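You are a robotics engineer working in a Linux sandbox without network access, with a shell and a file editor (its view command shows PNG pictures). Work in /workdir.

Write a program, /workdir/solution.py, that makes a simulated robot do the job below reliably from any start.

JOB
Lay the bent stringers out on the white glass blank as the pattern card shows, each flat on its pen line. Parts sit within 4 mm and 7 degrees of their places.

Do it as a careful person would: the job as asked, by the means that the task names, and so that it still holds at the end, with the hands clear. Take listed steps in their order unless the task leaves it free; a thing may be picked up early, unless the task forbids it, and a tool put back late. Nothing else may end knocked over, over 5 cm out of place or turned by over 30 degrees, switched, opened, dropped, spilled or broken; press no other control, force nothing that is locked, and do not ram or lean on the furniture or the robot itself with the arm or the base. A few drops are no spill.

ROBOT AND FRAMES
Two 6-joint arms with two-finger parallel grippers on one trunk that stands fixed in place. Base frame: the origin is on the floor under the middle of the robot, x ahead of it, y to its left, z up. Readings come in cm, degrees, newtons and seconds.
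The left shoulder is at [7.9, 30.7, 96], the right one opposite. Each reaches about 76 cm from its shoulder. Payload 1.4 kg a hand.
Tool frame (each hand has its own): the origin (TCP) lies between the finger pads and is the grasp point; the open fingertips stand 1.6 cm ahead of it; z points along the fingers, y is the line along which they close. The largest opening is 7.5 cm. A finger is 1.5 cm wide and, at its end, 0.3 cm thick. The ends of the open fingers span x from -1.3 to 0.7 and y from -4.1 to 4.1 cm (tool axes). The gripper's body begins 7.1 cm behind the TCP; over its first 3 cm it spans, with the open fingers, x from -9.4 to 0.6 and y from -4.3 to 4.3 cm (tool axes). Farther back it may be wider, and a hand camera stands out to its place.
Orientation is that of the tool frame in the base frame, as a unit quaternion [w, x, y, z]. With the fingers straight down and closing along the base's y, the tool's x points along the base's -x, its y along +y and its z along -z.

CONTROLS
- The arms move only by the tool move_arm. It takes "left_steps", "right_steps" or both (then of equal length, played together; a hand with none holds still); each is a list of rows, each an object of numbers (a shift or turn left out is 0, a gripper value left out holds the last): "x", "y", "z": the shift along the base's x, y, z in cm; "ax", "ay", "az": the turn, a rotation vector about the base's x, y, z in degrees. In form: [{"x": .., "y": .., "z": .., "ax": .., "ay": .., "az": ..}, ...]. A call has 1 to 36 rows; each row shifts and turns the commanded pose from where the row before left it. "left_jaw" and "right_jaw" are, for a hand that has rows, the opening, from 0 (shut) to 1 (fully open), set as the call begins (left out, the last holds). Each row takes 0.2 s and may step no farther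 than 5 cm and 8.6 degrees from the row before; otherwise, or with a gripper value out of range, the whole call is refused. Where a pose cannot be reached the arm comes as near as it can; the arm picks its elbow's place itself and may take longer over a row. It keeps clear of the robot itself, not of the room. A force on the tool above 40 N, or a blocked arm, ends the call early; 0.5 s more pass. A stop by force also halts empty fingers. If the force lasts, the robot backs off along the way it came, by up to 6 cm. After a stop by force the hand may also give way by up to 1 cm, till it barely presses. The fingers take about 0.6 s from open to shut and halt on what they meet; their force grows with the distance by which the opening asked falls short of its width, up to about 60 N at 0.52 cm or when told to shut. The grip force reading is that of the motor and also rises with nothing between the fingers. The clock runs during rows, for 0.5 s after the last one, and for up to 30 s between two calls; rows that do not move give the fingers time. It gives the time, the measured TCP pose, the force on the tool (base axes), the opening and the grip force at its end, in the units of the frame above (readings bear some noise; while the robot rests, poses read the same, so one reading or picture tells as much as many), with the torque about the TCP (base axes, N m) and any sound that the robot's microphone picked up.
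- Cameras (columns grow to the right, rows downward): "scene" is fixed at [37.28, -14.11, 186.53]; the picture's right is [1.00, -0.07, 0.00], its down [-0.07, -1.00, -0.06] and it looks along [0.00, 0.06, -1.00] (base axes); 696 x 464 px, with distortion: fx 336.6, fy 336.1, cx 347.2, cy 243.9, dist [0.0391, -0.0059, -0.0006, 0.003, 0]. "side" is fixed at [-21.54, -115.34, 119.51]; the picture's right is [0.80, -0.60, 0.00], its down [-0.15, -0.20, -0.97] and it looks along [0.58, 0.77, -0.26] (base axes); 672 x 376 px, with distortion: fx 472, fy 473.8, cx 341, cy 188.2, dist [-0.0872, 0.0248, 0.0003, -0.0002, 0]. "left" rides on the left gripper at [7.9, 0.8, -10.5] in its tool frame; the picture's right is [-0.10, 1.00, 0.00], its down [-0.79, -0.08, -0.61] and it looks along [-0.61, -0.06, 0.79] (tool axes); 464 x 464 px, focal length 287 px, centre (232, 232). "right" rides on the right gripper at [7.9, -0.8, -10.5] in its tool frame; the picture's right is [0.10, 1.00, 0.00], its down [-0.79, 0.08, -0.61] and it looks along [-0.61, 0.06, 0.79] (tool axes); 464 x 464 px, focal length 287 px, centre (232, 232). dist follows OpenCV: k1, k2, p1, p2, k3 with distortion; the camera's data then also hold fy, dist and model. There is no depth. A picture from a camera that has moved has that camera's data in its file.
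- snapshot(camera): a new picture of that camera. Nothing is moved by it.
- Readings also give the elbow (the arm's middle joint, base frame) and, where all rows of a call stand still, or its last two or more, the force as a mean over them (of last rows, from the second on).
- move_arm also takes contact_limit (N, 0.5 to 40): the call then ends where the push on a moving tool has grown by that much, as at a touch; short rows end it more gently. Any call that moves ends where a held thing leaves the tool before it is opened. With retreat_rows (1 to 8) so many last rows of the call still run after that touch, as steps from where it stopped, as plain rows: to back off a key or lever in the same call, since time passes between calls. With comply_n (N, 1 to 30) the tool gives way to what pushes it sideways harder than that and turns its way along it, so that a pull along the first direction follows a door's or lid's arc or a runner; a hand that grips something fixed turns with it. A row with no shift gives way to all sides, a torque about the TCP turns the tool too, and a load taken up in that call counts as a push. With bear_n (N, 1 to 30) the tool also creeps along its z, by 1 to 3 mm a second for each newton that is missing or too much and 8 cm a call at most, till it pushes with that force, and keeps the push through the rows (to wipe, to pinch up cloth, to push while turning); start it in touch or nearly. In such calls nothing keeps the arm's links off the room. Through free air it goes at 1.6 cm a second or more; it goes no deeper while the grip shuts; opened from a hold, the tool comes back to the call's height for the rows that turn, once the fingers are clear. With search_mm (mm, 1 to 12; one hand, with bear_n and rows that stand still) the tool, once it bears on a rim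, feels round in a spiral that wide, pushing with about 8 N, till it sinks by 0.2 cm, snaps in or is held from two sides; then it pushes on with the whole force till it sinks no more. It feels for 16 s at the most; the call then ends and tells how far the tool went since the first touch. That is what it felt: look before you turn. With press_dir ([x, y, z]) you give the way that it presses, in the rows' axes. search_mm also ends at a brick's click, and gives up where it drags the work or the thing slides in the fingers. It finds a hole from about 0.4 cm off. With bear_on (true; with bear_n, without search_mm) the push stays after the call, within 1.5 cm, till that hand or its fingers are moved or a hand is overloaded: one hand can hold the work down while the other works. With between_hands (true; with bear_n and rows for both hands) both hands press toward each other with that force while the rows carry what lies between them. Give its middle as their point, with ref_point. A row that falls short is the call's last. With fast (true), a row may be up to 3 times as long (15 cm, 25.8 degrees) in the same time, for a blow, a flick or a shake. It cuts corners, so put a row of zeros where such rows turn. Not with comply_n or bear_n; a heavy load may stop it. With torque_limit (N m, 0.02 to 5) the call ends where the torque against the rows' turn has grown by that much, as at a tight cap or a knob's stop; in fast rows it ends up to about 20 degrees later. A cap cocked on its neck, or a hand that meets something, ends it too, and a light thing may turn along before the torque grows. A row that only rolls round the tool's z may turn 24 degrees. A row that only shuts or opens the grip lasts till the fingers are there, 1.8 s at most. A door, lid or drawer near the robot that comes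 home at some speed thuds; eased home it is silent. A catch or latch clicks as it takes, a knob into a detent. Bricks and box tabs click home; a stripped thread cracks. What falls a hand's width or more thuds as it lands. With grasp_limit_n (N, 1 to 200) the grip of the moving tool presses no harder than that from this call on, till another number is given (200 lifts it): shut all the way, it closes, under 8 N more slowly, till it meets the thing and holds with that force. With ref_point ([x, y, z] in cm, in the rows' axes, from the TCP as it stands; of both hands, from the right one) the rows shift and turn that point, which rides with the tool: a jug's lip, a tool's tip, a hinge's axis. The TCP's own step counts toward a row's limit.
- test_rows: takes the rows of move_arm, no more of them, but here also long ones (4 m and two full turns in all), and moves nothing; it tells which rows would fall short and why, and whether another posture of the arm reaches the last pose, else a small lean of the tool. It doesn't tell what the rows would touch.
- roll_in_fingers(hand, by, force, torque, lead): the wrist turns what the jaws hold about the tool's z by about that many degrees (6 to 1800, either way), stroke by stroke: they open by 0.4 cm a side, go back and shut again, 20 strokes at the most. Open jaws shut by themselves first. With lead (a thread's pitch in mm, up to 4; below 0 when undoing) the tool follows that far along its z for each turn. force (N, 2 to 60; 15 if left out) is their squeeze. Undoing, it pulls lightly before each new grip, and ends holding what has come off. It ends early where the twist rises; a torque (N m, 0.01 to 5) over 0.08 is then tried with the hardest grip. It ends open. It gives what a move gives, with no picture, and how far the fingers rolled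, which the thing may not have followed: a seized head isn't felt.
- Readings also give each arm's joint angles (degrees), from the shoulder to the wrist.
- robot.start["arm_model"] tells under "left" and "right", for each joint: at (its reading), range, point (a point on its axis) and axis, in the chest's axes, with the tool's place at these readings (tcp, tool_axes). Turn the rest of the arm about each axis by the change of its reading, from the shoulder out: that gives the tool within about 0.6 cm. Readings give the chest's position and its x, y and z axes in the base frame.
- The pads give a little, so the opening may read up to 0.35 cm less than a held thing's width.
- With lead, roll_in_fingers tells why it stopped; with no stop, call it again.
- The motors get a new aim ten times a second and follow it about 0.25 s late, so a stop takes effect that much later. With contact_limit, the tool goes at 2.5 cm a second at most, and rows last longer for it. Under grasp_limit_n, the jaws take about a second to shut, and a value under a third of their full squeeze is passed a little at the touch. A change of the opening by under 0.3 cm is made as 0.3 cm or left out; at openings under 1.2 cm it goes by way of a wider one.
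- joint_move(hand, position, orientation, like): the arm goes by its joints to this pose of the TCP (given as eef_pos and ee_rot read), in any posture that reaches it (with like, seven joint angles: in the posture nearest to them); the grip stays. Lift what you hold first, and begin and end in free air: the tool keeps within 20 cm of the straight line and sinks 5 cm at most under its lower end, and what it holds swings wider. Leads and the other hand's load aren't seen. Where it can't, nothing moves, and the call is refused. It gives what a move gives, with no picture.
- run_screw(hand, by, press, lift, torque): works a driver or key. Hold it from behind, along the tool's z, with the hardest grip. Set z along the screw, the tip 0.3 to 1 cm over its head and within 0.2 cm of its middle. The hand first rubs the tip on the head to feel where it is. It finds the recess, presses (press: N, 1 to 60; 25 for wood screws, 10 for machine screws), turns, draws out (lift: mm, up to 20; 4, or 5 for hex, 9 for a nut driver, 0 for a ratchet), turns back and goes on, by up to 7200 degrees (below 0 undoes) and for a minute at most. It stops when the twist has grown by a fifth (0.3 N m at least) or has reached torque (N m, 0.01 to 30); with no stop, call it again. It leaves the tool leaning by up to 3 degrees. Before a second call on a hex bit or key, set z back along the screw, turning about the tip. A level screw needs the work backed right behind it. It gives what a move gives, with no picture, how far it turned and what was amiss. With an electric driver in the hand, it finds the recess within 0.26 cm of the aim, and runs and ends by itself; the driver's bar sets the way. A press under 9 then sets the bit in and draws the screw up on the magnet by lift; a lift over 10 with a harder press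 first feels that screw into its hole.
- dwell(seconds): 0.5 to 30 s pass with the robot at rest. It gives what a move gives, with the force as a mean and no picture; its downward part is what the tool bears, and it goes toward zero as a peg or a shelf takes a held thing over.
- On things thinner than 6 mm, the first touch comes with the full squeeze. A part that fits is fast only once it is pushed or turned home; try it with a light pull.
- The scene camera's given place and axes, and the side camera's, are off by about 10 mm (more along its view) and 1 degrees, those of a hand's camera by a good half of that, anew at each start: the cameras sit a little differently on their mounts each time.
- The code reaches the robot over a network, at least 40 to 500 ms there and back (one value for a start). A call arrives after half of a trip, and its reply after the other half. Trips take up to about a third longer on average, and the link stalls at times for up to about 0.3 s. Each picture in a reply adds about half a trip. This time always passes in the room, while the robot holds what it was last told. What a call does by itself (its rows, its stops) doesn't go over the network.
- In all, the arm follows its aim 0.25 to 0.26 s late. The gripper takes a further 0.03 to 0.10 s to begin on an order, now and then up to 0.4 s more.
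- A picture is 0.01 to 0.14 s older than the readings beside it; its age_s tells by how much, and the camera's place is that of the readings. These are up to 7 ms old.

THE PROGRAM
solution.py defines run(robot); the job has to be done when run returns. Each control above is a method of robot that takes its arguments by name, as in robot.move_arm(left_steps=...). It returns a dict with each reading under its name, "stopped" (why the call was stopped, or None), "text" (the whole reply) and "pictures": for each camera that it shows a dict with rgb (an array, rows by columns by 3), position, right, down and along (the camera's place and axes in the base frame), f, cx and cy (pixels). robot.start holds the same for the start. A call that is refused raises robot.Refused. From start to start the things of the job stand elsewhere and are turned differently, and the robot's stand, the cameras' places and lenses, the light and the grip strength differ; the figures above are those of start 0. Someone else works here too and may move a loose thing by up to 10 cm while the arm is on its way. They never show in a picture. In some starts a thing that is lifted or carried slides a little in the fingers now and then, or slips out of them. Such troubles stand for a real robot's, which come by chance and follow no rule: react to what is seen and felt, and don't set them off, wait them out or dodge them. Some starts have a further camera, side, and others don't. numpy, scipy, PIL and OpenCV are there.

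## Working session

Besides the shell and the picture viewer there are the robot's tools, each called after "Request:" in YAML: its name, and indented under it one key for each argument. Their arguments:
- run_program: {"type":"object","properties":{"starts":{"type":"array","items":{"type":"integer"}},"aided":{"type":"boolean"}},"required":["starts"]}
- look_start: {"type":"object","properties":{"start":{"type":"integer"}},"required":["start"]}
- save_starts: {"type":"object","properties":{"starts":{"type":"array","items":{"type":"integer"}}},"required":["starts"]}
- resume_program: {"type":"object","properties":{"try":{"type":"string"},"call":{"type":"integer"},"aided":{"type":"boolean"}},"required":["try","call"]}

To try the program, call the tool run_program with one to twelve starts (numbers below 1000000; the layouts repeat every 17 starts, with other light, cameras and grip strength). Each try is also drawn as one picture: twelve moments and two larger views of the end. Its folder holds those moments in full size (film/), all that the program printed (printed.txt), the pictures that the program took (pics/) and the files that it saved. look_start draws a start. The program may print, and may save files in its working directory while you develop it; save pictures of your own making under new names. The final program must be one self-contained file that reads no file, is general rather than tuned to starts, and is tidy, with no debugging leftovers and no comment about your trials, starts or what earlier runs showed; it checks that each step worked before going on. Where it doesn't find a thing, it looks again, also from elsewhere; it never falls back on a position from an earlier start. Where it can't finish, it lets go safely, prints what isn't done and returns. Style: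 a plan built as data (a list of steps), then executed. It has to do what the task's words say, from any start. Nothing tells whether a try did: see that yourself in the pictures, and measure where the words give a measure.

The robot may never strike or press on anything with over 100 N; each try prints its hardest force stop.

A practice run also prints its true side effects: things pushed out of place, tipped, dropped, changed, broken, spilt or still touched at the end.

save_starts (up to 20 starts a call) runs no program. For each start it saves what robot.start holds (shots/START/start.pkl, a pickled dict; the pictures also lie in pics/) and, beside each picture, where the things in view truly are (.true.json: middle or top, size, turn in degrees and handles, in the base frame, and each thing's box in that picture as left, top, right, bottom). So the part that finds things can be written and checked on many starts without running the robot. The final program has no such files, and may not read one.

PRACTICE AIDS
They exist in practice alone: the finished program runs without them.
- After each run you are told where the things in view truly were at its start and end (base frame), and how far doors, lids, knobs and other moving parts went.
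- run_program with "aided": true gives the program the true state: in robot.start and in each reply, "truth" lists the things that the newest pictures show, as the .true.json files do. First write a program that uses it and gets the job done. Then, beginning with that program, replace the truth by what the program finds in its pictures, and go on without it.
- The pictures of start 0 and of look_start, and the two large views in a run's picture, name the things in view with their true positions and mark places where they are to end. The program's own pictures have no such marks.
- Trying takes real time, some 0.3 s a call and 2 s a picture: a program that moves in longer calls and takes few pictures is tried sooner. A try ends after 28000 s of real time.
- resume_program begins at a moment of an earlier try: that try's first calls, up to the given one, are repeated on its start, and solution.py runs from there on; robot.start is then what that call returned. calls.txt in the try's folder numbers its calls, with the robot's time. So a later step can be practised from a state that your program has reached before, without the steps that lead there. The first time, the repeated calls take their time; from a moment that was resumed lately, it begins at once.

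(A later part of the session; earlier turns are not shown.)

```bash
cd /workdir/dev && sed -n 1,300p p7_job.py
```

```text
# ------------------------------------------------------------------ the job

# Where a hand looks from: ahead of and outward from the middle of a place, and from which direction (degrees).
SURVEY = [(0, -5, 0), (0, 8, -70), (-7, 14, -35), (8, 14, 20), (-6, 28, 0), (7, 27, -90), (-11, 38, 35), (-3, 46, -30),
          (10, 44, 10), (15, 33, 50), (17, 18, -20), (3, 30, 80), (-12, 22, -80), (-10, 3, -40), (11, 0, -45)]
OVERVIEW = [(ahead, out, turn) for out in (4, 22, 40) for ahead, turn in ((-6, 0), (4, -45))]
CLOSE_LOOK = [(0, 0, 0), (1, -1, -75), (-1, 1, 75), (0, 0, -35)]
WIDE_LOOK = [(6, 6, 10), (5, -6, -70), (-6, -6, -20), (-5, 6, 70), (0, 0, 40), (0, 0, -45)]
BLANK_LOOK = [(-3, 3, 20), (4, 4, -25), (0, 1, -80)]
# Shift (cm) and turn (degrees) up to which a part counts as laid: at first, after several tries, and with the blank aside.
GOOD, FAIR, ROUGH = (0.24, 4.0), (0.32, 5.5), (0.7, 9.0)
# How far a part may have turned and shifted since it was last seen: loose, just laid, and in the fingers.
LOOSE = (0.03, 0.03, 0.08, 0.35, 0.35, 0.05)
LAID = (0.005, 0.005, 0.08, 0.3, 0.3, 0.02)
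HELD = (0.2, 0.08, 0.015, 0.35, 0.04, 0.08)
SQUEEZE, SURE = 18.0, 0.7


class Moved(Trouble):
    """The blank or a slab does not show where it is thought to be."""

    def __init__(self, name):
        super().__init__(f"the {name if name == 'blank' else name + ' slab'} is not where it was")
        self.name = name


class Job:
    """What the robot knows of the work, and the steps that do it."""

    def __init__(self, robot):
        self.robot = robot
        self.world = World({hand: inv(read_pose(robot.start, hand)) @ View(robot.start["pictures"][hand]).T for hand in SIDE})
        self.arms = {hand: Arm(robot, self.world, hand) for hand in SIDE}
        self.parts, self.misses, self.tries, self.parkings = [], [], [0] * len(PATTERN), 0
        self.relief = self.blank = self.home = self.unseen = self.held = None
        self.poses, self.just_sought, self.checked, self.surveys = {}, set(), False, 0

    # What is known

    def line(self, target):
        """Where the rod's middle belongs for one of the pattern's lines."""
        return apply(self.blank, PATTERN[target][1] + (0, 0, ROD))

    def aside(self):
        far, angle = gap(self.blank, self.home)
        return far > 2.5 or angle > 12

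    def laid(self, limit=None):
        """The parts that lie on their lines, by line."""
        limits = [limit or (ROUGH if self.aside() else GOOD if tries < 3 else FAIR) for tries in self.tries]
        return {target: part for target, (kind, _) in enumerate(PATTERN) for part in self.parts
                if part.kind == kind and not part.stale and np.linalg.norm(part.T[:3, 3] - self.line(target).mean(0)) < 1.2
                and np.all(np.less(misfit(part, self.line(target)), limits[target]))}

    def free_lines(self):
        laid = self.laid()
        return [target for target in range(len(PATTERN)) if target not in laid]

    def loose(self):
        """The parts that are still wanted for a line and have not been given up."""
        laid, wanted = self.laid().values(), [PATTERN[target][0] for target in self.free_lines()]
        return [part for part in self.parts if part not in laid and part.kind in wanted
                and len(self.misses_at(part)) < (6 if part.merit > SURE else 2)]

    def lacking(self, kind):
        known = [part for part in self.parts if part.kind == kind and part.merit > SURE and len(self.misses_at(part)) < 3]
        return len(known) < sum(k == kind for k, _ in PATTERN)

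    def pinned(self, part):
        P = apply(inv(self.blank), part.points())
        under = abs(P[:, :2]).max(1) < BLANK_HALF - 0.15
        return under.any() and P[under, 2].max() < -0.35

    def in_the_way(self, part):
        """Whether the part lies on the blank, or where the blank is to go back to."""
        return min(beyond_blank(B, part.points()).min() for B in (self.blank, self.home)) < 0.3 and not self.pinned(part)

    def others(self, part):
        return [other for other in self.parts if other is not part]

    def misses_at(self, part):
        return [tool for kind, tool in self.misses if kind == part.kind and line_distance(tool[:2, 3], part.line()[:, :2]) < 2]

    def carrier(self, part):
        """The name of the blank or slab that a part wholly lies on, or None."""
        for name, T in self.poses.items():
            P = apply(inv(T), part.line())
            if abs(P[:, :2]).max() < BLANK_HALF and P[:, 2].max() > -0.35:
                return name
        return None

    def follow_things(self):
        """Takes over the blank's and slabs' poses from the world's model; the parts that lie on them go along."""
        now = {name: self.world.pose(name) for name in MOVABLE}
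        for part, name in zip(self.parts, map(self.carrier, self.parts)):
            if name:
                part.T = now[name] @ inv(self.poses[name]) @ part.T
        self.poses, self.blank = now, now["blank"]

    # Looking

    def use(self, hand):
        """The arm, once the other one is out of its way."""
        for arm in self.arms.values():
            if arm.hand != hand and gap(arm.tool(), arm.rest)[0] > 4:
                arm.travel(arm.rest, JAW)
        return self.arms[hand]

    def tour(self, hand, middle, stations, distance):
        """Pictures from stations round a place."""
        arm, views = self.use(hand), []
        for ahead, out, azimuth in stations:
            target = np.r_[middle[:2] + (ahead, SIDE[hand] * out), TABLE + 1]
            T = arm.look_pose(target, distance, SIDE[hand] * math.radians(azimuth))
            if T is not None:
                with contextlib.suppress(FellShort):
                    arm.travel(T, JAW)
                    views.append(arm.picture())
        return views

    def both_tour(self, middle, stations, distance):
        away_first = sorted(SIDE, key=lambda hand: -gap(self.arms[hand].tool(), self.arms[hand].rest)[0])
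        return [view for hand in away_first for view in self.tour(hand, middle, stations, distance)]

    def locate(self, view):
        """Works out where a view was taken from, and follows small shifts of things; gives how their edges fit."""
        rods, P = [part.line() for part in self.parts], apply(self.blank, PEN[0])
        bare = np.all([line_distance(P, line) > 0.45 for line in rods] + [np.ones(len(P))], 0)
        self.world.things["blank"].pen = [a[bare] for a in PEN]
        fix = self.world.locate(view, TRIALS, rods)
        note("locate", view, fix)
        if not any(astray(*fix.fit[name], 60, 0.5) for name in MOVABLE):
            self.world.learn(fix)
            self.follow_things()
        return fix.fit

    def look(self, arm, at_blank=False):
        """A located picture from where the arm stands; the arm is aimed by it from then on."""
        view = arm.picture()
        fit, due = self.locate(view)["blank"]
        if at_blank and astray(fit, due):
            raise Moved("blank")
        arm.error = view.T @ inv(self.world.mount(arm.hand)) @ inv(self.world.tool(arm.hand, view.joints))
        self.relief = Relief(self.world)
        mark_rods(view, self.relief)
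        note("look", view)
        return view

    def take_in(self, views, middle, reach):
        """Brings what is known of the parts within a rectangle into line with the located views."""
        self.relief, laid = Relief(self.world), self.laid().values()
        for view in views:
            mark_rods(view, self.relief)

        def inside(part):
            return np.all(abs(part.T[:2, 3] - middle[:2]) < reach)

        def borne_out(part):
            legs, against = (part.fit(views, spread=LAID) if part in laid else part.fit(views)).support(views)
            return against < 0.2 * legs.sum() + 0.3 and (part not in laid or legs.sum() > 2)

        kept = [part for part in self.parts if not inside(part) or not part.stale and borne_out(part)]
        found = find_parts(views, self.relief, middle[:2] - reach - 5, middle[:2] + reach + 5, [p for p in kept if not p.stale])
        self.parts = found + [old for old in kept if not old.stale or not any(
            new.kind == old.kind and gap(new.T, old.T)[0] < 2.5 for new in found)]
        for part in self.parts:
            part.fresh = inside(part) and np.max(reach) < 7
        for part in found:
            part.stale = part.merit < SURE and not part.fresh
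        note("parts", self, views)

    def study(self, views, middle, reach):
        """Makes sure that the blank and the slabs lie where they did, and takes in what the views show."""
        fits = [self.locate(view) for view in views]
        for name in MOVABLE:
            if fits and name not in self.just_sought and astray(*np.sum([fit[name] for fit in fits], 0), 100):
                raise Moved(name)
        self.take_in(views, middle, np.array(reach))

    def seek(self, part):
        """Looks closely where a part was, and farther round if it has gone."""
        middle, hand = part.T[:3, 3], "left" if part.T[1, 3] > 0 else "right"
        self.study(self.tour(hand, middle, CLOSE_LOOK, 20), middle, 5)
        if part.merit < SURE:
            self.misses.append((part.kind, pose(None, part.line()[1])))
        elif self.lacking(part.kind) and not any(p.kind == part.kind and p.fresh for p in self.loose()):
            self.study(self.tour(hand, middle, WIDE_LOOK, 25), middle, 13)

    def find(self, name, guess, reach):
        """Finds the blank or a slab anew, within some cm of a guess, and looks over what lies on and round it."""
        middle = guess[:3, 3]
        views = self.tour(name, middle, WIDE_LOOK, 27) if name in SIDE else self.both_tour(middle, BLANK_LOOK, 27)
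        for view in views:
            self.world.hide_robot(view, 3)
        T, score = refine_search(self.world, name, views, guess, (reach, reach), np.linspace(-3, 3, 15) * reach)
        note("find", name, T[:3, 3], score)
        if score > 0.45:
            self.world.move(name, T)
            self.follow_things()
        elif name == "blank":
            raise Moved(name)
        for view in views + views:
            self.locate(view)
        self.just_sought.add(name)
        self.study(views, self.poses[name][:3, 3], 14)

    # Planning the moves

    def moves_to_lines(self, grasps, free, others):
        """For each free line the best move that lays the part on it, clear of the other parts, or None."""
        moves = []
        for target in free:
            goals = [goal for goal in ways_to_lie(grasps.part, self.line(target))
                     if all(goal.distance(other) > 0.7 or self.pinned(other) for other in others)]
            for goal in goals:
                goal.target = target
            moves.append(grasps.best(goals, others))
        return moves

    def parking_move(self, grasps, free):
        """The best move that sets a part down out of the way, where it can be taken again for a free line."""
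        part, others, moves = grasps.part, self.others(grasps.part), []
        clearing, aside, laid = self.in_the_way(part), self.aside(), list(self.laid().values())

        def allowed(P):
            return ((not clearing and not aside or min(beyond_blank(B, P).min() for B in (self.blank, self.home)) > 2)
                    and all(line_distance(P[:, :2], other.line()[:, :2]).min() > 1.6 for other in others))

        for goal in parking_places(part, self.relief, allowed):
            move = grasps.best([goal], others)
            onward = move and cheapest(self.moves_to_lines(Grasps(goal, others, self.relief, []), free, laid))
            if onward or move and clearing:
                moves.append(move._replace(cost=move.cost + (onward.cost if onward else 10) + 3))
                if len(moves) == 15:
                    break
        return cheapest(moves)

    def lateness(self, part):
        """What speaks for leaving a part till later: others lie on it, it is in nobody's way, or it is doubtful."""
        heights = [other.height_over(part) for other in self.others(part) if not self.pinned(other)]
        return (sum(np.interp(h, (-0.1, 0.15), (0, 12)) for h in heights if h is not None)
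                + 6 * (not self.in_the_way(part)) + self.doubt(part))

    def doubt(self, part):
        return 40 * max(0, SURE - part.merit) + 2 * len(self.misses_at(part))

    def next_move(self):
        """The move to make next, or None if no known part can be brought nearer to its place."""
        self.relief, laid, options = Relief(self.world), self.laid(), []
        for kind in SHAPES:
            free = [t for t, (k, _) in enumerate(PATTERN) if k == kind and t not in laid and self.tries[t] < 8]
            loose = [part for part in self.loose() if part.kind == kind and not self.pinned(part)]
            if free and loose:
                grasps = [Grasps(part, self.others(part), self.relief, self.misses_at(part)) for part in loose]
                table = [self.moves_to_lines(g, free, self.others(g.part)) for g in grasps]
                costs = np.array([[(move.cost if move else 12) + self.doubt(part) - 4 * (misfit(part, self.line(t))[0] < 1.5)
                                   for t, move in zip(free, moves)] for part, moves in zip(loose, table)])
                options += [(self.lateness(loose[i]) + min(costs[i, j], 5.5), grasps[i], table[i][j], table[i], free)
                            for i, j in zip(*linear_sum_assignment(costs))]
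        for _, grasps, move, moves, free in sorted(options, key=lambda option: option[0]):
            if move is None or move.cost > 5:
                move, unhindered = cheapest(moves), cheapest(self.moves_to_lines(grasps, free, list(laid.values())))
                if self.parkings < 14 and (not unhindered or unhindered.cost > 5 or not move and self.in_the_way(grasps.part)):
                    move = cheapest([move, self.parking_move(grasps, free)])
            if move:
                return move
        return None

    # Moving one part

    def open_up(self, arm, T):
        """The opening that gives the camera the best view and still has room."""
        return JAW if arm.room([T])[0] > 1 else 3.5

    def check_hold(self, arm, part):
        if not 0.1 < arm.opening < 0.34:
            raise Trouble(f"the fingers do not hold the {part.kind} stringer; they are {arm.opening:.2f} cm apart")

    def pick(self, arm, move):
        """Pinches the part and lifts it; gives its pose in the tool and the frame of the pinch."""
        part, planned = move.part, move.part.T
        above = arm.cleared(raised(move.tool, HOVER))
        arm.travel(above, self.open_up(arm, above))
        view = self.look(arm)
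        share = part.track(view, LOOSE, pose(None, part.T[:3, 3]))
        note("pick", self, move, share, gap(planned, part.T))
        if share < 0.75 and not part.fresh:
            part.T, part.stale = planned, True
            raise Trouble(f"the {part.kind} stringer is not where it was")
        if share < 0.5:
            part.T = planned
        tool, pinch = (part.T @ inv(planned) @ T for T in (move.tool, move.grip))
        self.misses.append((part.kind, tool))
        for other in self.others(part):
            height = other.height_over(part)
            other.stale |= height is not None and height > -0.1 and not self.pinned(other)
            other.fresh = False
        part.stale, self.checked, self.just_sought = True, False, set()
```

```bash
cd /workdir/dev && sed -n 301,600p p7_job.py; cat dbg.py; cat sub.py chk.py lg.sh
```

```text
        arm.jaws(move.opening)
        arm.slide(raised(tool, 1.4))
        arm.settle(raised(tool, 1.2), 0.2, 2)
        if move.pressed:
            arm.touch_down(tool)
        else:
            arm.nudge(tool, 0.6)
            arm.settle(tool, 0.15, 3)
        arm.jaws(0, SQUEEZE)
        note("shut", arm, tool)
        self.check_hold(arm, part)
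        along = (inv(pinch) @ arm.tool() @ inv(tool) @ pinch)[0, 3]
        grip, pinch = inv(tool) @ pinch @ pose(None, (-along, 0, 0)) @ inv(pinch) @ part.T, inv(tool) @ pinch
        arm.load, self.held = apply(grip, part.shape), (arm, part, grip)
        arm.slide(raised(tool, 1.5), 0.5, still=0)
        arm.slide(arm.cleared(raised(tool, HOVER), 0), still=0)
        self.check_hold(arm, part)
        self.misses.pop()
        return grip, pinch

    def lay_pose(self, arm, goal, grip, planned):
        """The tool's pose that holds the part just over its goal, as level as the arm can."""
        for share in (1, 0.6, 0.3, 0):
            R = between(planned, goal.T @ inv(grip), share)[:3, :3]
            lack = goal.T[:3, :3] @ (R @ grip[:3, :3]).T
            R = rz(math.atan2(lack[1, 0] - lack[0, 1], lack[0, 0] + lack[1, 1])) @ R
            T = pose(R, goal.T[:3, 3] - R @ grip[:3, 3])
            lowest = np.vstack([apply(T, fingertips(LET_GO)), apply(T @ grip, goal.shape) - (0, 0, ROD)])
            T = raised(T, DROP - ROD - (apply(inv(goal.T), lowest)[:, 2] * np.sign(goal.T[2, 2])).min())
            if ik(arm.hand, arm.aim(T))[1] > 0.22 and R[2, 2] < -0.6 and arm.room([T], LET_GO)[0] > 0:
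                break
        return T

    def place(self, arm, move, grip, pinch):
        """Carries the held part over its goal, aims by what the camera shows, lets it go and sees how it lies."""
        part, goal, before = move.part, move.goal, self.blank
        planned, on_blank = goal.T @ inv(grip), inv(before) @ goal.T
        T = self.lay_pose(arm, goal, grip, planned)
        arm.travel(arm.cleared(raised(T, HOVER), 0), onward=raised(T, 2.0))
        for attempt in range(5):
            self.check_hold(arm, part)
            part.T = arm.tool() @ grip
            view = self.look(arm, goal.target is not None)
            part.T = arm.tool() @ grip
            share = part.track(view, np.multiply(HELD, 0.4 if attempt else 1), arm.tool() @ pinch)
            if share < 0.6:
                part.T = arm.tool() @ grip
                share = part.track(view, np.multiply(HELD, 2.5), arm.tool() @ pinch)
            if share > 0.5:
                grip = inv(arm.tool()) @ part.T
            if goal.target is not None:
                goal.T = self.blank @ on_blank
            T = self.lay_pose(arm, goal, grip, planned)
            off = (arm.tool() @ grip - T @ grip)[:3, 3]
            note("hover", arm, share, off, gap(arm.tool(), T), grip)
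            allowed = 0.4 if goal.target is None else 0.12 + 0.02 * attempt
            if np.linalg.norm(off[:2]) < allowed and off[2] < 0.2 and gap(arm.tool(), T)[1] < 2.5 or attempt == 4:
                break
            if off[2] > 0.8:
                arm.nudge(raised(T, 0.4))
            arm.settle(T, 0.08, 3)
        arm.jaws(LET_GO, SQUEEZE)
        arm.load, self.held, part.T = arm.load[:0], None, goal.T
        above = arm.cleared(raised(T, HOVER))
        arm.nudge(raised(arm.tool(), 1.2), 0.5, still=0)
        arm.slide(above, still=0)
        arm.jaws(self.open_up(arm, above))
        view = self.look(arm)
        share = part.track(view, LOOSE if goal.target is None else LAID, pose(None, part.T[:3, 3]))
        part.stale, part.fresh, part.merit = share < 0.7, False, 1.0
        note("laid", self, move, share)

    def transfer(self, move):
        arm = self.use(move.hand)
        grip, pinch = self.pick(arm, move)
        if move.goal.target is None:
            self.parkings += 1
        else:
            self.tries[move.goal.target] += 1
        self.place(arm, move, grip, pinch)

    def let_go(self):
        """Sets down what the fingers hold, opens them and lifts them clear."""
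        if self.held:
            (arm, part, grip), self.held = self.held, None
            part.T, low = arm.tool() @ grip, np.vstack([underside(LET_GO, 0.3), arm.load])
            if arm.opening > 0.1:
                arm.slide(raised(arm.tool(), 0.3 - headroom(arm.tool()[None], low, self.relief)[0]))
            part.T = raised(part.T, self.relief.height(part.points()).max() + ROD - part.T[2, 3])
        for arm in self.arms.values():
            arm.load = arm.load[:0]
            if arm.opening < LET_GO - 0.2:
                arm.jaws(LET_GO, SQUEEZE)
            if gap(arm.cleared(arm.tool()), arm.tool())[0] > 0.6:
                arm.slide(arm.cleared(arm.tool()), 1.0)

    def attempt(self, action, *details):
        """Does something; after a trouble it lets go, finds the blank again if need be, and tells so."""
        troubles = (Trouble, self.robot.Refused, ValueError, cv2.error)
        try:
            return action(*details)
        except troubles as trouble:
            print("Trouble:", trouble)
            try:
                self.let_go()
                if isinstance(trouble, Moved):
                    aside = self.aside()
                    self.find(trouble.name, self.poses[trouble.name], 12)
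                    self.home = self.home if aside else self.blank
            except troubles as further:
                print("Trouble:", further)
            return False

    def advance(self):
        """Makes the next move, or takes the look that it needs; tells whether nothing is left to do."""
        move = self.next_move()
        for part in self.loose():
            if part.stale and (not move or part is move.part or self.in_the_way(part)):
                self.seek(part)
                return False
        if move:
            self.transfer(move)
        return not move

    # Moving the blank

    def aside_pose(self):
        """The place for the blank that bares the most of what it has hidden so far, or None."""
        (x, y, _), turn, options = self.home[:3, 3], heading(self.blank), []
        loose = np.vstack([part.points() for part in self.loose() if part.merit > SURE] + [np.zeros(3)])
        for dx, dy in itertools.product(np.arange(-12, 5, 1.5), np.arange(-33, 34, 1.5)):
            B = planar(x + dx, y + dy, turn, TABLE + 1.5)
            corners, bared = apply(B, blank_grid(5)), (beyond_blank(B, self.unseen) > 1.5).sum()
            on_card = apply(inv(self.relief.card), corners)
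            if (bared > 5 and corners[:, 0].min() > BEAM[1, 0] + 0.5 and beyond_blank(B, loose).min() > 0.5
                    and not ((on_card[:, 0] > -1.5) & (abs(on_card[:, 1]) < CARD_HALF + 2)).any()):
                pitches = [hold_pitch(hand, (self.blank, B), self.relief.card) for hand in SIDE]
                if None not in pitches:
                    options.append((bared - 150 * sum(map(abs, pitches)) - 2 * abs(dx) - 0.1 * abs(dy), x + dx, y + dy))
        resting = (resting_blank(x, y, turn, self.relief) for _, x, y in sorted(options, reverse=True)[:80])
        return next((B for B, firm in resting if firm), None)

    def carry_blank(self, goal):
        """Squeezes the blank between both hands, lifts it and sets it down at the goal."""
        pitches = {arm: hold_pitch(hand, (self.blank, goal), self.relief.card) or 0.0 for hand, arm in self.arms.items()}
        self.stand_aside()
        for arm, pitch in pitches.items():
            arm.travel(raised(blank_hold(self.blank, arm.hand, pitch, 1.0), 4), JAW)
        for arm in pitches:
            self.look(arm, at_blank=True)
        start, self.checked = self.blank, False
        shares = np.linspace(0, 1, int(gap(start, goal)[0] / 3) + 2)
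        way = [low_pose(between(start, goal, share), self.relief) for share in (0, *shares, 1)]
        clasp, at, doubt = Clasp(pitches, self.relief), start, 7
        try:
            clasp.squeeze(start)
            for B in way:
                clasp.carry(B)
                at = B
            clasp.release(goal)
            doubt = 3
        except Trouble as trouble:
            print("Trouble:", trouble)
            goal = resting_blank(*at[:2, 3], heading(at), self.relief)[0]
        slide({arm: raised(arm.reading, 4) for arm in pitches}, 1.0)
        self.find("blank", goal, doubt)

    # The steps of the plan; each tells whether it worked

    def stand_aside(self):
        self.let_go()
        for arm in self.arms.values():
            arm.travel(arm.rest, JAW)
        return True

    def find_bench(self):
        """Finds the blank and the two slabs roughly, in the fixed camera's picture or else in the hands'."""
        layout = find_layout([View(self.robot.snapshot(camera="scene")["pictures"]["scene"])])
        if layout is None:
            views = self.both_tour(IN_FRONT, OVERVIEW, 32)
            for view in views:
                self.world.hide_robot(view, 22)
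            layout = find_layout(views)
        for name, (x, y, turn) in zip(("left", "blank", "right"), layout or ()):
            T = planar(x, y, turn - np.pi / 2, TABLE + (0.85 if name == "blank" else SLAB_THICK))
            self.world.put(name, blank_at(T, pen=False) if name == "blank" else slab_at(T))
        return layout is not None

    def survey(self):
        """Looks over the whole table, and works out where everything is."""
        views = self.both_tour(self.world.middle(), SURVEY, 26)
        build_world(self.world, views)
        self.follow_things()
        self.home, self.unseen = self.blank, apply(self.blank, blank_grid(1.0))
        self.take_in(views, self.world.middle() + (2.5, 0), np.array([19.5, 49]))
        return bool(self.parts)

    def lay_out(self):
        """Lays all the parts that are known and free on their lines."""
        return any(self.attempt(self.advance) for _ in range(60))

    def look_again(self):
        """If lines are free, and not for want of pinned parts, looks over the table anew and lays out what shows."""
        if not self.free_lines() or len(self.unseen) and any(map(self.pinned, self.parts)):
            return True
        self.surveys += 1
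        stations = [(ahead + 2 * (-1) ** self.surveys, out + 2, -azimuth) for ahead, out, azimuth in SURVEY]
        self.study(self.both_tour(self.world.middle(), stations, 24), self.world.middle() + (2.5, 0), (19.5, 49))
        return self.lay_out()

    def uncover(self):
        """While lines are bare, sets the blank aside and lays out what lay under it."""
        for _ in range(3):
            hidden = any(map(self.pinned, self.parts)) or any(map(self.lacking, SHAPES))
            goal = self.aside_pose() if hidden and len(self.laid(ROUGH)) < len(PATTERN) else None
            if goal is None:
                break
            self.carry_blank(goal)
            self.study(self.both_tour(self.home[:3, 3], WIDE_LOOK[:4], 24), self.home[:3, 3], 14)
            self.lay_out()
            self.unseen = self.unseen[beyond_blank(self.blank, self.unseen) < 1.5]
        return not self.aside() or len(self.laid(ROUGH)) == len(PATTERN) or self.look_again()

    def put_back(self):
        """Returns the blank to where it lay."""
        if self.aside():
            self.carry_blank(planar(*self.home[:2, 3], heading(self.home), TABLE + MAT_THICK + BLANK_THICK))
            self.unseen = apply(self.home, blank_grid(1.0))
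        return not self.aside()

    def check(self):
        """Looks at the laid parts from all sides, and sets right those that are off."""
        if not self.checked:
            self.study(self.both_tour(self.blank[:3, 3], BLANK_LOOK, 22), self.blank[:3, 3], 13)
            self.checked = True
            note("check", self)
        return self.lay_out()

    def done(self):
        return self.checked and not self.aside() and not self.free_lines()


PREPARE = [("move the hands aside", Job.stand_aside),
           ("find the blank and the slabs", Job.find_bench),
           ("survey the table", Job.survey)]
WORK = [("lay the stringers out", Job.lay_out),
        ("look again for missing stringers", Job.look_again),
        ("fetch stringers from under the blank", Job.uncover),
        ("put the blank back", Job.put_back),
        ("check the pattern", Job.check)]
PLAN = PREPARE + 5 * WORK


def run(robot):
    job = Job(robot)
    for name, step in PLAN:
        if job.done():
            break
        note("STEP", name)
        if not any(job.attempt(step, job) for _ in range(3)):
            print("Not done:", name)
            if (name, step) in PREPARE:
                break
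    job.attempt(job.stand_aside)
    note("end", job)
    if job.blank is not None:
        for target in job.free_lines():
            print(f"Not done: one of the {PATTERN[target][0]} lines has no stringer on it")


# ---- development log
import pickle, time
np.set_printoptions(precision=2,suppress=True,linewidth=200)
_LOG=open('debug.txt','w'); _T0=time.time(); _N=[0]; _VIEWS=[]; _FIT=['']; _REP=[]
_NAMES={'long corner stringer':'black','short corner stringer':'red','hook stringer':'orange','square loop stringer':'green','zigzag stringer':'blue'}
def _w(*a): print(f"[{_N[0]}]",*a,file=_LOG,flush=True)
_print=print
def print(*a,**k):
    if 'file' in k: return _print(*a,**k)
    _w('##',*a); _print(*a,**k)
def _slim(v): return dict(rgb=cv2.imencode('.jpg',v.rgb,[1,92])[1],T=v.T,f=v.f,centre=v.centre,hand=v.hand,opening=v.opening,joints=v.joints,n=_N[0],lines=[])
def _c(p): return p.T[:3,3].round(1)
def note(tag,*a):
    if tag=='look': _VIEWS.append(_slim(a[0])); _VIEWS[-1]['tag']='look'; _VIEWS[-1]['fit']={'blank':_FIT[0]}; _VIEWS[-1]['slack']=a[0].slack
    elif tag=='locate':
        f=a[1].fit; _FIT[0]=f"{f['blank'][0]}/{f['blank'][1]}"
        for n in MOVABLE:
            mv=gap(_JOB[0].world.pose(n),_JOB[0].world.pose(n,a[1].x))[0]
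            if astray(*f[n],40,.6) or mv>.3: _w(f'   weak {n} {f[n][0]}/{f[n][1]} slack {a[0].slack} mv {mv:.1f}')
    elif tag=='check':
        job=a[0]; _w('CHECK',len(job.laid()),' '.join(f'{t}:{m[0]:.2f}/{m[1]:.0f}' for t,p in job.laid().items() for m in [misfit(p,job.line(t))]))
    elif tag=='parts':
        job,views=a; _w('PARTS',len(job.parts),len(views),' '.join(f"{p.kind[:3]}{_c(p)}{p.merit:.2f}" for p in job.parts if not hasattr(p,'_m')))
        for p in job.parts: p._m=p.merit
        if len(views)<13:
            for v in views: _VIEWS.append(_slim(v)); _VIEWS[-1]['tag']='scan'; _VIEWS[-1]['lines']=[p.line() for p in job.parts]
    elif tag=='pick':
        job,m,share,g=a; _VIEWS[-1]['tag']='pick'; _VIEWS[-1]['lines']=[m.part.line()]
        _w(f"PICK v{len(_VIEWS)-1} {m.part.kind} {_c(m.part)} ->{m.goal.target} {m.hand} cost {m.cost:.1f} open {m.opening} pr {m.pressed} z {m.tool[:3,2]} share {share:.2f} moved {g[0]:.2f} {g[1]:.1f} t={time.time()-_T0:.0f}")
    elif tag=='shut':
        arm,tool=a; _w(f"  shut w {arm.opening:.2f} off {apply(inv(tool),arm.tool()[:3,3])} F {arm.force.round(0)}")
    elif tag=='hover':
        arm,share,off,g,grip=a; _VIEWS[-1]['tag']='hover'; _VIEWS[-1]['lines']=[p.line() for p in _JOB[0].parts]
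        _w(f"  hover v{len(_VIEWS)-1} share {share:.2f} off {off} ang {g[1]:.1f} grip {grip[:3,3]} n {grip[:3,2]} F {arm.force.round(0)} sl {_VIEWS[-1]['slack']} {_VIEWS[-1]['fit']['blank']}")
    elif tag=='laid':
        job,m,share=a; _VIEWS[-1]['tag']='laid'; _VIEWS[-1]['lines']=[p.line() for p in job.parts]
        _w(f"  laid v{len(_VIEWS)-1} share {share:.2f}",'' if m.goal.target is None else np.round(misfit(m.part,job.line(m.goal.target)),2),len(job.laid()))
    elif tag=='blank':
        k,B,out,up=a; t=''; rb=_JOB[0].robot
        if 'truth' in rb.start and k.inset:
            T=rb.snapshot(camera='scene')['truth']; T=T if isinstance(T,list) else T['things']; x=[t for t in T if 'blank' in t['name']][0]; t=f"TRUE {x['centre']} {x['yaw']} tilt {x['tilt']}"
        _w('blank',B[:3,3].round(1),f"roll {np.degrees(squared(B)[2,1]):.0f} out {out:.1f}",*[f"| {(-d).round(1)} {np.degrees(rotvec(m.tool()[:3,:3]@k.hold(m,B,0,0)[:3,:3].T)).round(0)} F{m.force.round(0)}" for m,d in zip(k.pitches,k.lacks(B,0))],t)
    elif tag=='end':
        job=a[0]; _w('END',len(job.laid()),job.world.pose('blank')[:3,3],f"t={time.time()-_T0:.0f}")
    else: _w(tag,*a)
    if tag in ('STEP','end') and _JOB[0].blank is not None:
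        import copy; j=copy.copy(_JOB[0]); j.robot=None; j.arms={}; j.held=None; j.relief=None; w=j.world=copy.copy(j.world); w.tips={}
        try: pickle.dump(dict(world={k:({n:vars(t) for n,t in v.items()} if k=='things' else v) for k,v in vars(w).items()},parts=[vars(p) for p in j.parts],job={k:v for k,v in vars(j).items() if k not in ('world','parts')}),open(f'job_{_N[0]}.pkl','wb'))
        except Exception as e: _w('nopickle',e)
_JOB=[None]; _init=Job.__init__
def _i(self,robot): _JOB[0]=self; _init(self,robot)
Job.__init__=_i
class _R:
    def __init__(s,r): s._r=r; s.start=r.start; s.Refused=r.Refused
    def __getattr__(s,k):
        f=getattr(s._r,k)
        def g(**o):
            _N[0]+=1; r=f(**o)
            _REP.append((k,o,{q:({c:{x:y for x,y in p.items() if x!='rgb'} for c,p in v.items()} if q=='pictures' else v) for q,v in r.items()},{h:m.command for h,m in _JOB[0].arms.items()}))
            return r
        return g
_run=run
def run(robot):
    for h in SIDE:
        if h not in robot.start['pictures']: robot.start['pictures'][h]=robot.snapshot(camera=h)['pictures'][h]
    try: _run(_R(robot))
    finally:
        pickle.dump(_VIEWS,open('views.pkl','wb')); pickle.dump((robot.start,_REP),open('replies.pkl','wb'))
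        j=_JOB[0]; pickle.dump(dict(parts=[(p.kind,p.T) for p in j.parts],x=j.world.x,blank=j.world.pose('blank')),open('end.pkl','wb'))
def sub(f,*pairs):
    s=open(f).read()
    for a,b in zip(pairs[::2],pairs[1::2]):
        assert s.count(a)==1,(f,a,s.count(a))
        s=s.replace(a,b)
    open(f,'w').write(s)
"""chk.py 'bx by bt, x y t, ...' : true misfit (cm/deg) of each listed part"""
import sys; from lib import *
def chk(s):
    A=[np.array(a.split(),float) for a in s.split(',')]; b=A[0]; best=None
    for q in (0,90):
        C=np.array([(l.min(0)+l.max(0))[:2]/2 for _,l in PATTERN])@rz(np.radians(b[2]+q))[:2,:2].T+b[:2]
        D=np.linalg.norm(np.array(A[1:])[:,None,:2]-C,axis=2); i,j=linear_sum_assignment(D)
        if best is None or D[i,j].sum()<best[0].sum(): best=D[i,j],j,(np.array(A[1:])[:,:2]-C[j]).mean(0)
    t=[abs((a[2]-b[2]+45)%90-45) for a in A[1:]]
    print(len(t),'max %.2f cm %.0f deg |'%(best[0].max(),max(t)),' '.join(f'{k}:{d:.2f}' for k,d in sorted(zip(best[1],best[0]))),'mean',best[2].round(2))
for s in sys.argv[1:]: chk(s)
#!/bin/bash
# lg.sh run... : short log
for r in "$@"; do echo "== $r"; f=/workdir/runs/$r/debug.txt; echo "picks $(grep -c PICK $f) looks $(grep -c PARTS $f) hovers $(grep -c hover $f) weak $(grep -c weak $f)"; grep -B2 "##" $f | grep -v "^--\|STEP\|hover\|laid\|\] blank" | sed 's/the force on the tool.*//; s/ t=.*//; s/Trouble: the //; s/fingers do not hold the//; s/ stringer; they are//' | cut -c1-140; grep "CHECK\|END\|find \|short" $f | cut -c1-190; done
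```

```bash
cd /workdir/dev && mkdir -p bak/c5 && cp p[0-9]_*.py dbg.py bak/c5/ && awk 'length>120 {print FILENAME":"FNR":"$0}' p[0-9]_*.py; grep -n "note(" p[0-9]_*.py | cut -c1-120
```

```text
p3_world.py:9:# What is allowed for in turn to make a view fit: a shift (cm) of the things that don't, and a factor on the joints' play.
p3_world.py:166:        """Looks for a thing's marks near where they should show; also counts its outline's and other marks that should."""
p3_world.py:290:        """Solves for the whole state anew from the views' edges and the fingertips, heeding misfits up to the scales."""
p4_parts.py:50:    """Gives a located view, for each colour and pixel, its evidence of a rod, how much that counts, and above what height."""
p4_parts.py:61:    ground[(ground > TABLE + 2.9) | (view.hidden > 0) | (depth > 46) | (x > TABLE_BACK) | (abs(y) > TABLE_HALF)] = UNSEEN
p4_parts.py:131:        """Parts laid through random triples of the cloud's points, two on one leg and one on the next; the best ones."""
p4_parts.py:144:            b, c = anchors[near[np.arange(len(near)), random.integers((near < len(near)).sum(1), size=(2, len(near)))]] - anchors
p4_parts.py:150:            some = np.flatnonzero((np.linalg.norm(b, axis=1) > 1) & (np.linalg.norm(v, axis=1) > 0.8) & (abs(T[:, 2, 2]) > 0.6))
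p4_parts.py:152:            cells = np.round((T[:, :3, :3] @ samples.T + T[:, :3, 3:] - self.origin[:, None]) / self.CELL).astype(int) + 1
p4_parts.py:212:        return P[:, 2].min() > TABLE - 0.9 and gaps.min() < 0.9 and np.percentile(P[:, 2] - relief.height(P, relief.fixed), 20) > -0.3
p4_parts.py:315:            and (part.merit > 0.8 or part.balanced(relief, [other for other in [*chosen, *known] if other is not part]))]
p5_arm.py:16:    balls = np.array([[-1.8, w + 1.5, -5.2, 3.0], [-1.8, -w - 1.5, -5.2, 3.0], [-1.8, 2.3, -8.3, 3.0], [-1.8, -2.3, -8.3, 3.0],
p5_arm.py:123:        slide({self: pose(turn @ self.command[:3, :3], self.command[:3, 3] + goal[:3, 3] - self.reading[:3, 3])}, step, **options)
p5_arm.py:158:            path = [self.cleared(fk(self.hand, q), opening) for p, r in zip(way, way[1:]) for q in joint_path(self.hand, p, r)]
p5_arm.py:189:        T = poses_of(R, target - (R @ (CAMERA_PLACE + distance * LOOK_SCALES * unit([-0.42, 0, 0.91]))[..., None])[..., 0])
p6_grasp.py:80:        cost = (2.5 * lean ** 2 + 1.5 * pitch ** 2 + 3 * abs(roll) + 0.12 * np.linalg.norm(middle, axis=1) + 0.2 * (middle[:, 0] < 0)
p6_grasp.py:94:            cost[near] = np.where(free > 0.6, 12 * np.clip(0.35 - margin[near], 0, 1) ** 2 + 0.5 * np.clip(2.5 - free, 0, 2) ** 2, np.inf)
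p6_grasp.py:108:                moves.append(Move(cost.min(), self.part, goal, hand, self.tools[k], self.openings[k], self.pressed[k], self.grips[k]))
p6_grasp.py:147:        if (around.max() < min(heights.max() + 0.12, TABLE + 2.5) and apply(inv(relief.table), P)[:, 0].min() > 2 - TABLE_FRONT
p6_grasp.py:166:    return flat(list(itertools.product(np.linspace(-BLANK_HALF, BLANK_HALF, round(2 * BLANK_HALF / step) + 1), repeat=2)))
p6_grasp.py:179:    planes = np.array([linprog((dx, dy, 1), -rows, -P[:, 2], bounds=(None, None)).x for dx in (-1.2, 1.2) for dy in (-1.2, 1.2)])
p6_grasp.py:207:        tools = np.array([raised(blank_hold(B, hand, pitch, out), up) for B in places for out in (1, -INSET) for up in (0, 4.5)])
p6_grasp.py:217:    under = [relief.height(apply(B, flat(list(itertools.product(x, y + dy)))), relief.fixed) for dy in np.arange(-2, 2.1)]
p7_job.py:12:# Shift (cm) and turn (degrees) up to which a part counts as laid: at first, after several tries, and with the blank aside.
p7_job.py:34:        self.world = World({hand: inv(read_pose(robot.start, hand)) @ View(robot.start["pictures"][hand]).T for hand in SIDE})
p7_job.py:54:                if part.kind == kind and not part.stale and np.linalg.norm(part.T[:3, 3] - self.line(target).mean(0)) < 1.2
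p7_job.py:68:        known = [part for part in self.parts if part.kind == kind and part.merit > SURE and len(self.misses_at(part)) < 3]
p7_job.py:78:        return min(beyond_blank(B, part.points()).min() for B in (self.blank, self.home)) < 0.3 and not self.pinned(part)
p7_job.py:84:        return [tool for kind, tool in self.misses if kind == part.kind and line_distance(tool[:2, 3], part.line()[:, :2]) < 2]
p7_job.py:165:        found = find_parts(views, self.relief, middle[:2] - reach - 5, middle[:2] + reach + 5, [p for p in kept if not p.stale])
p7_job.py:258:                costs = np.array([[(move.cost if move else 12) + self.doubt(part) - 4 * (misfit(part, self.line(t))[0] < 1.5)
p7_job.py:265:                if self.parkings < 14 and (not unhindered or unhindered.cost > 5 or not move and self.in_the_way(grasps.part)):
p7_job.py:445:        pitches = {arm: hold_pitch(hand, (self.blank, goal), self.relief.card) or 0.0 for hand, arm in self.arms.items()}
p0_kin.py:11:def note(*a):
p5_arm.py:179:                note("short", self.hand, self.reading[:3, 3], T[:3, 3])
p6_grasp.py:244:        note("blank", self, B, out, up)
p7_job.py:133:        note("locate", view, fix)
p7_job.py:148:        note("look", view)
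p7_job.py:172:        note("parts", self, views)
p7_job.py:198:        note("find", name, T[:3, 3], score)
p7_job.py:288:        note("pick", self, move, share, gap(planned, part.T))
p7_job.py:310:        note("shut", arm, tool)
p7_job.py:355:            note("hover", arm, share, off, gap(arm.tool(), T), grip)
p7_job.py:371:        note("laid", self, move, share)
p7_job.py:536:            note("check", self)
p7_job.py:559:        note("STEP", name)
p7_job.py:565:    note("end", job)
```

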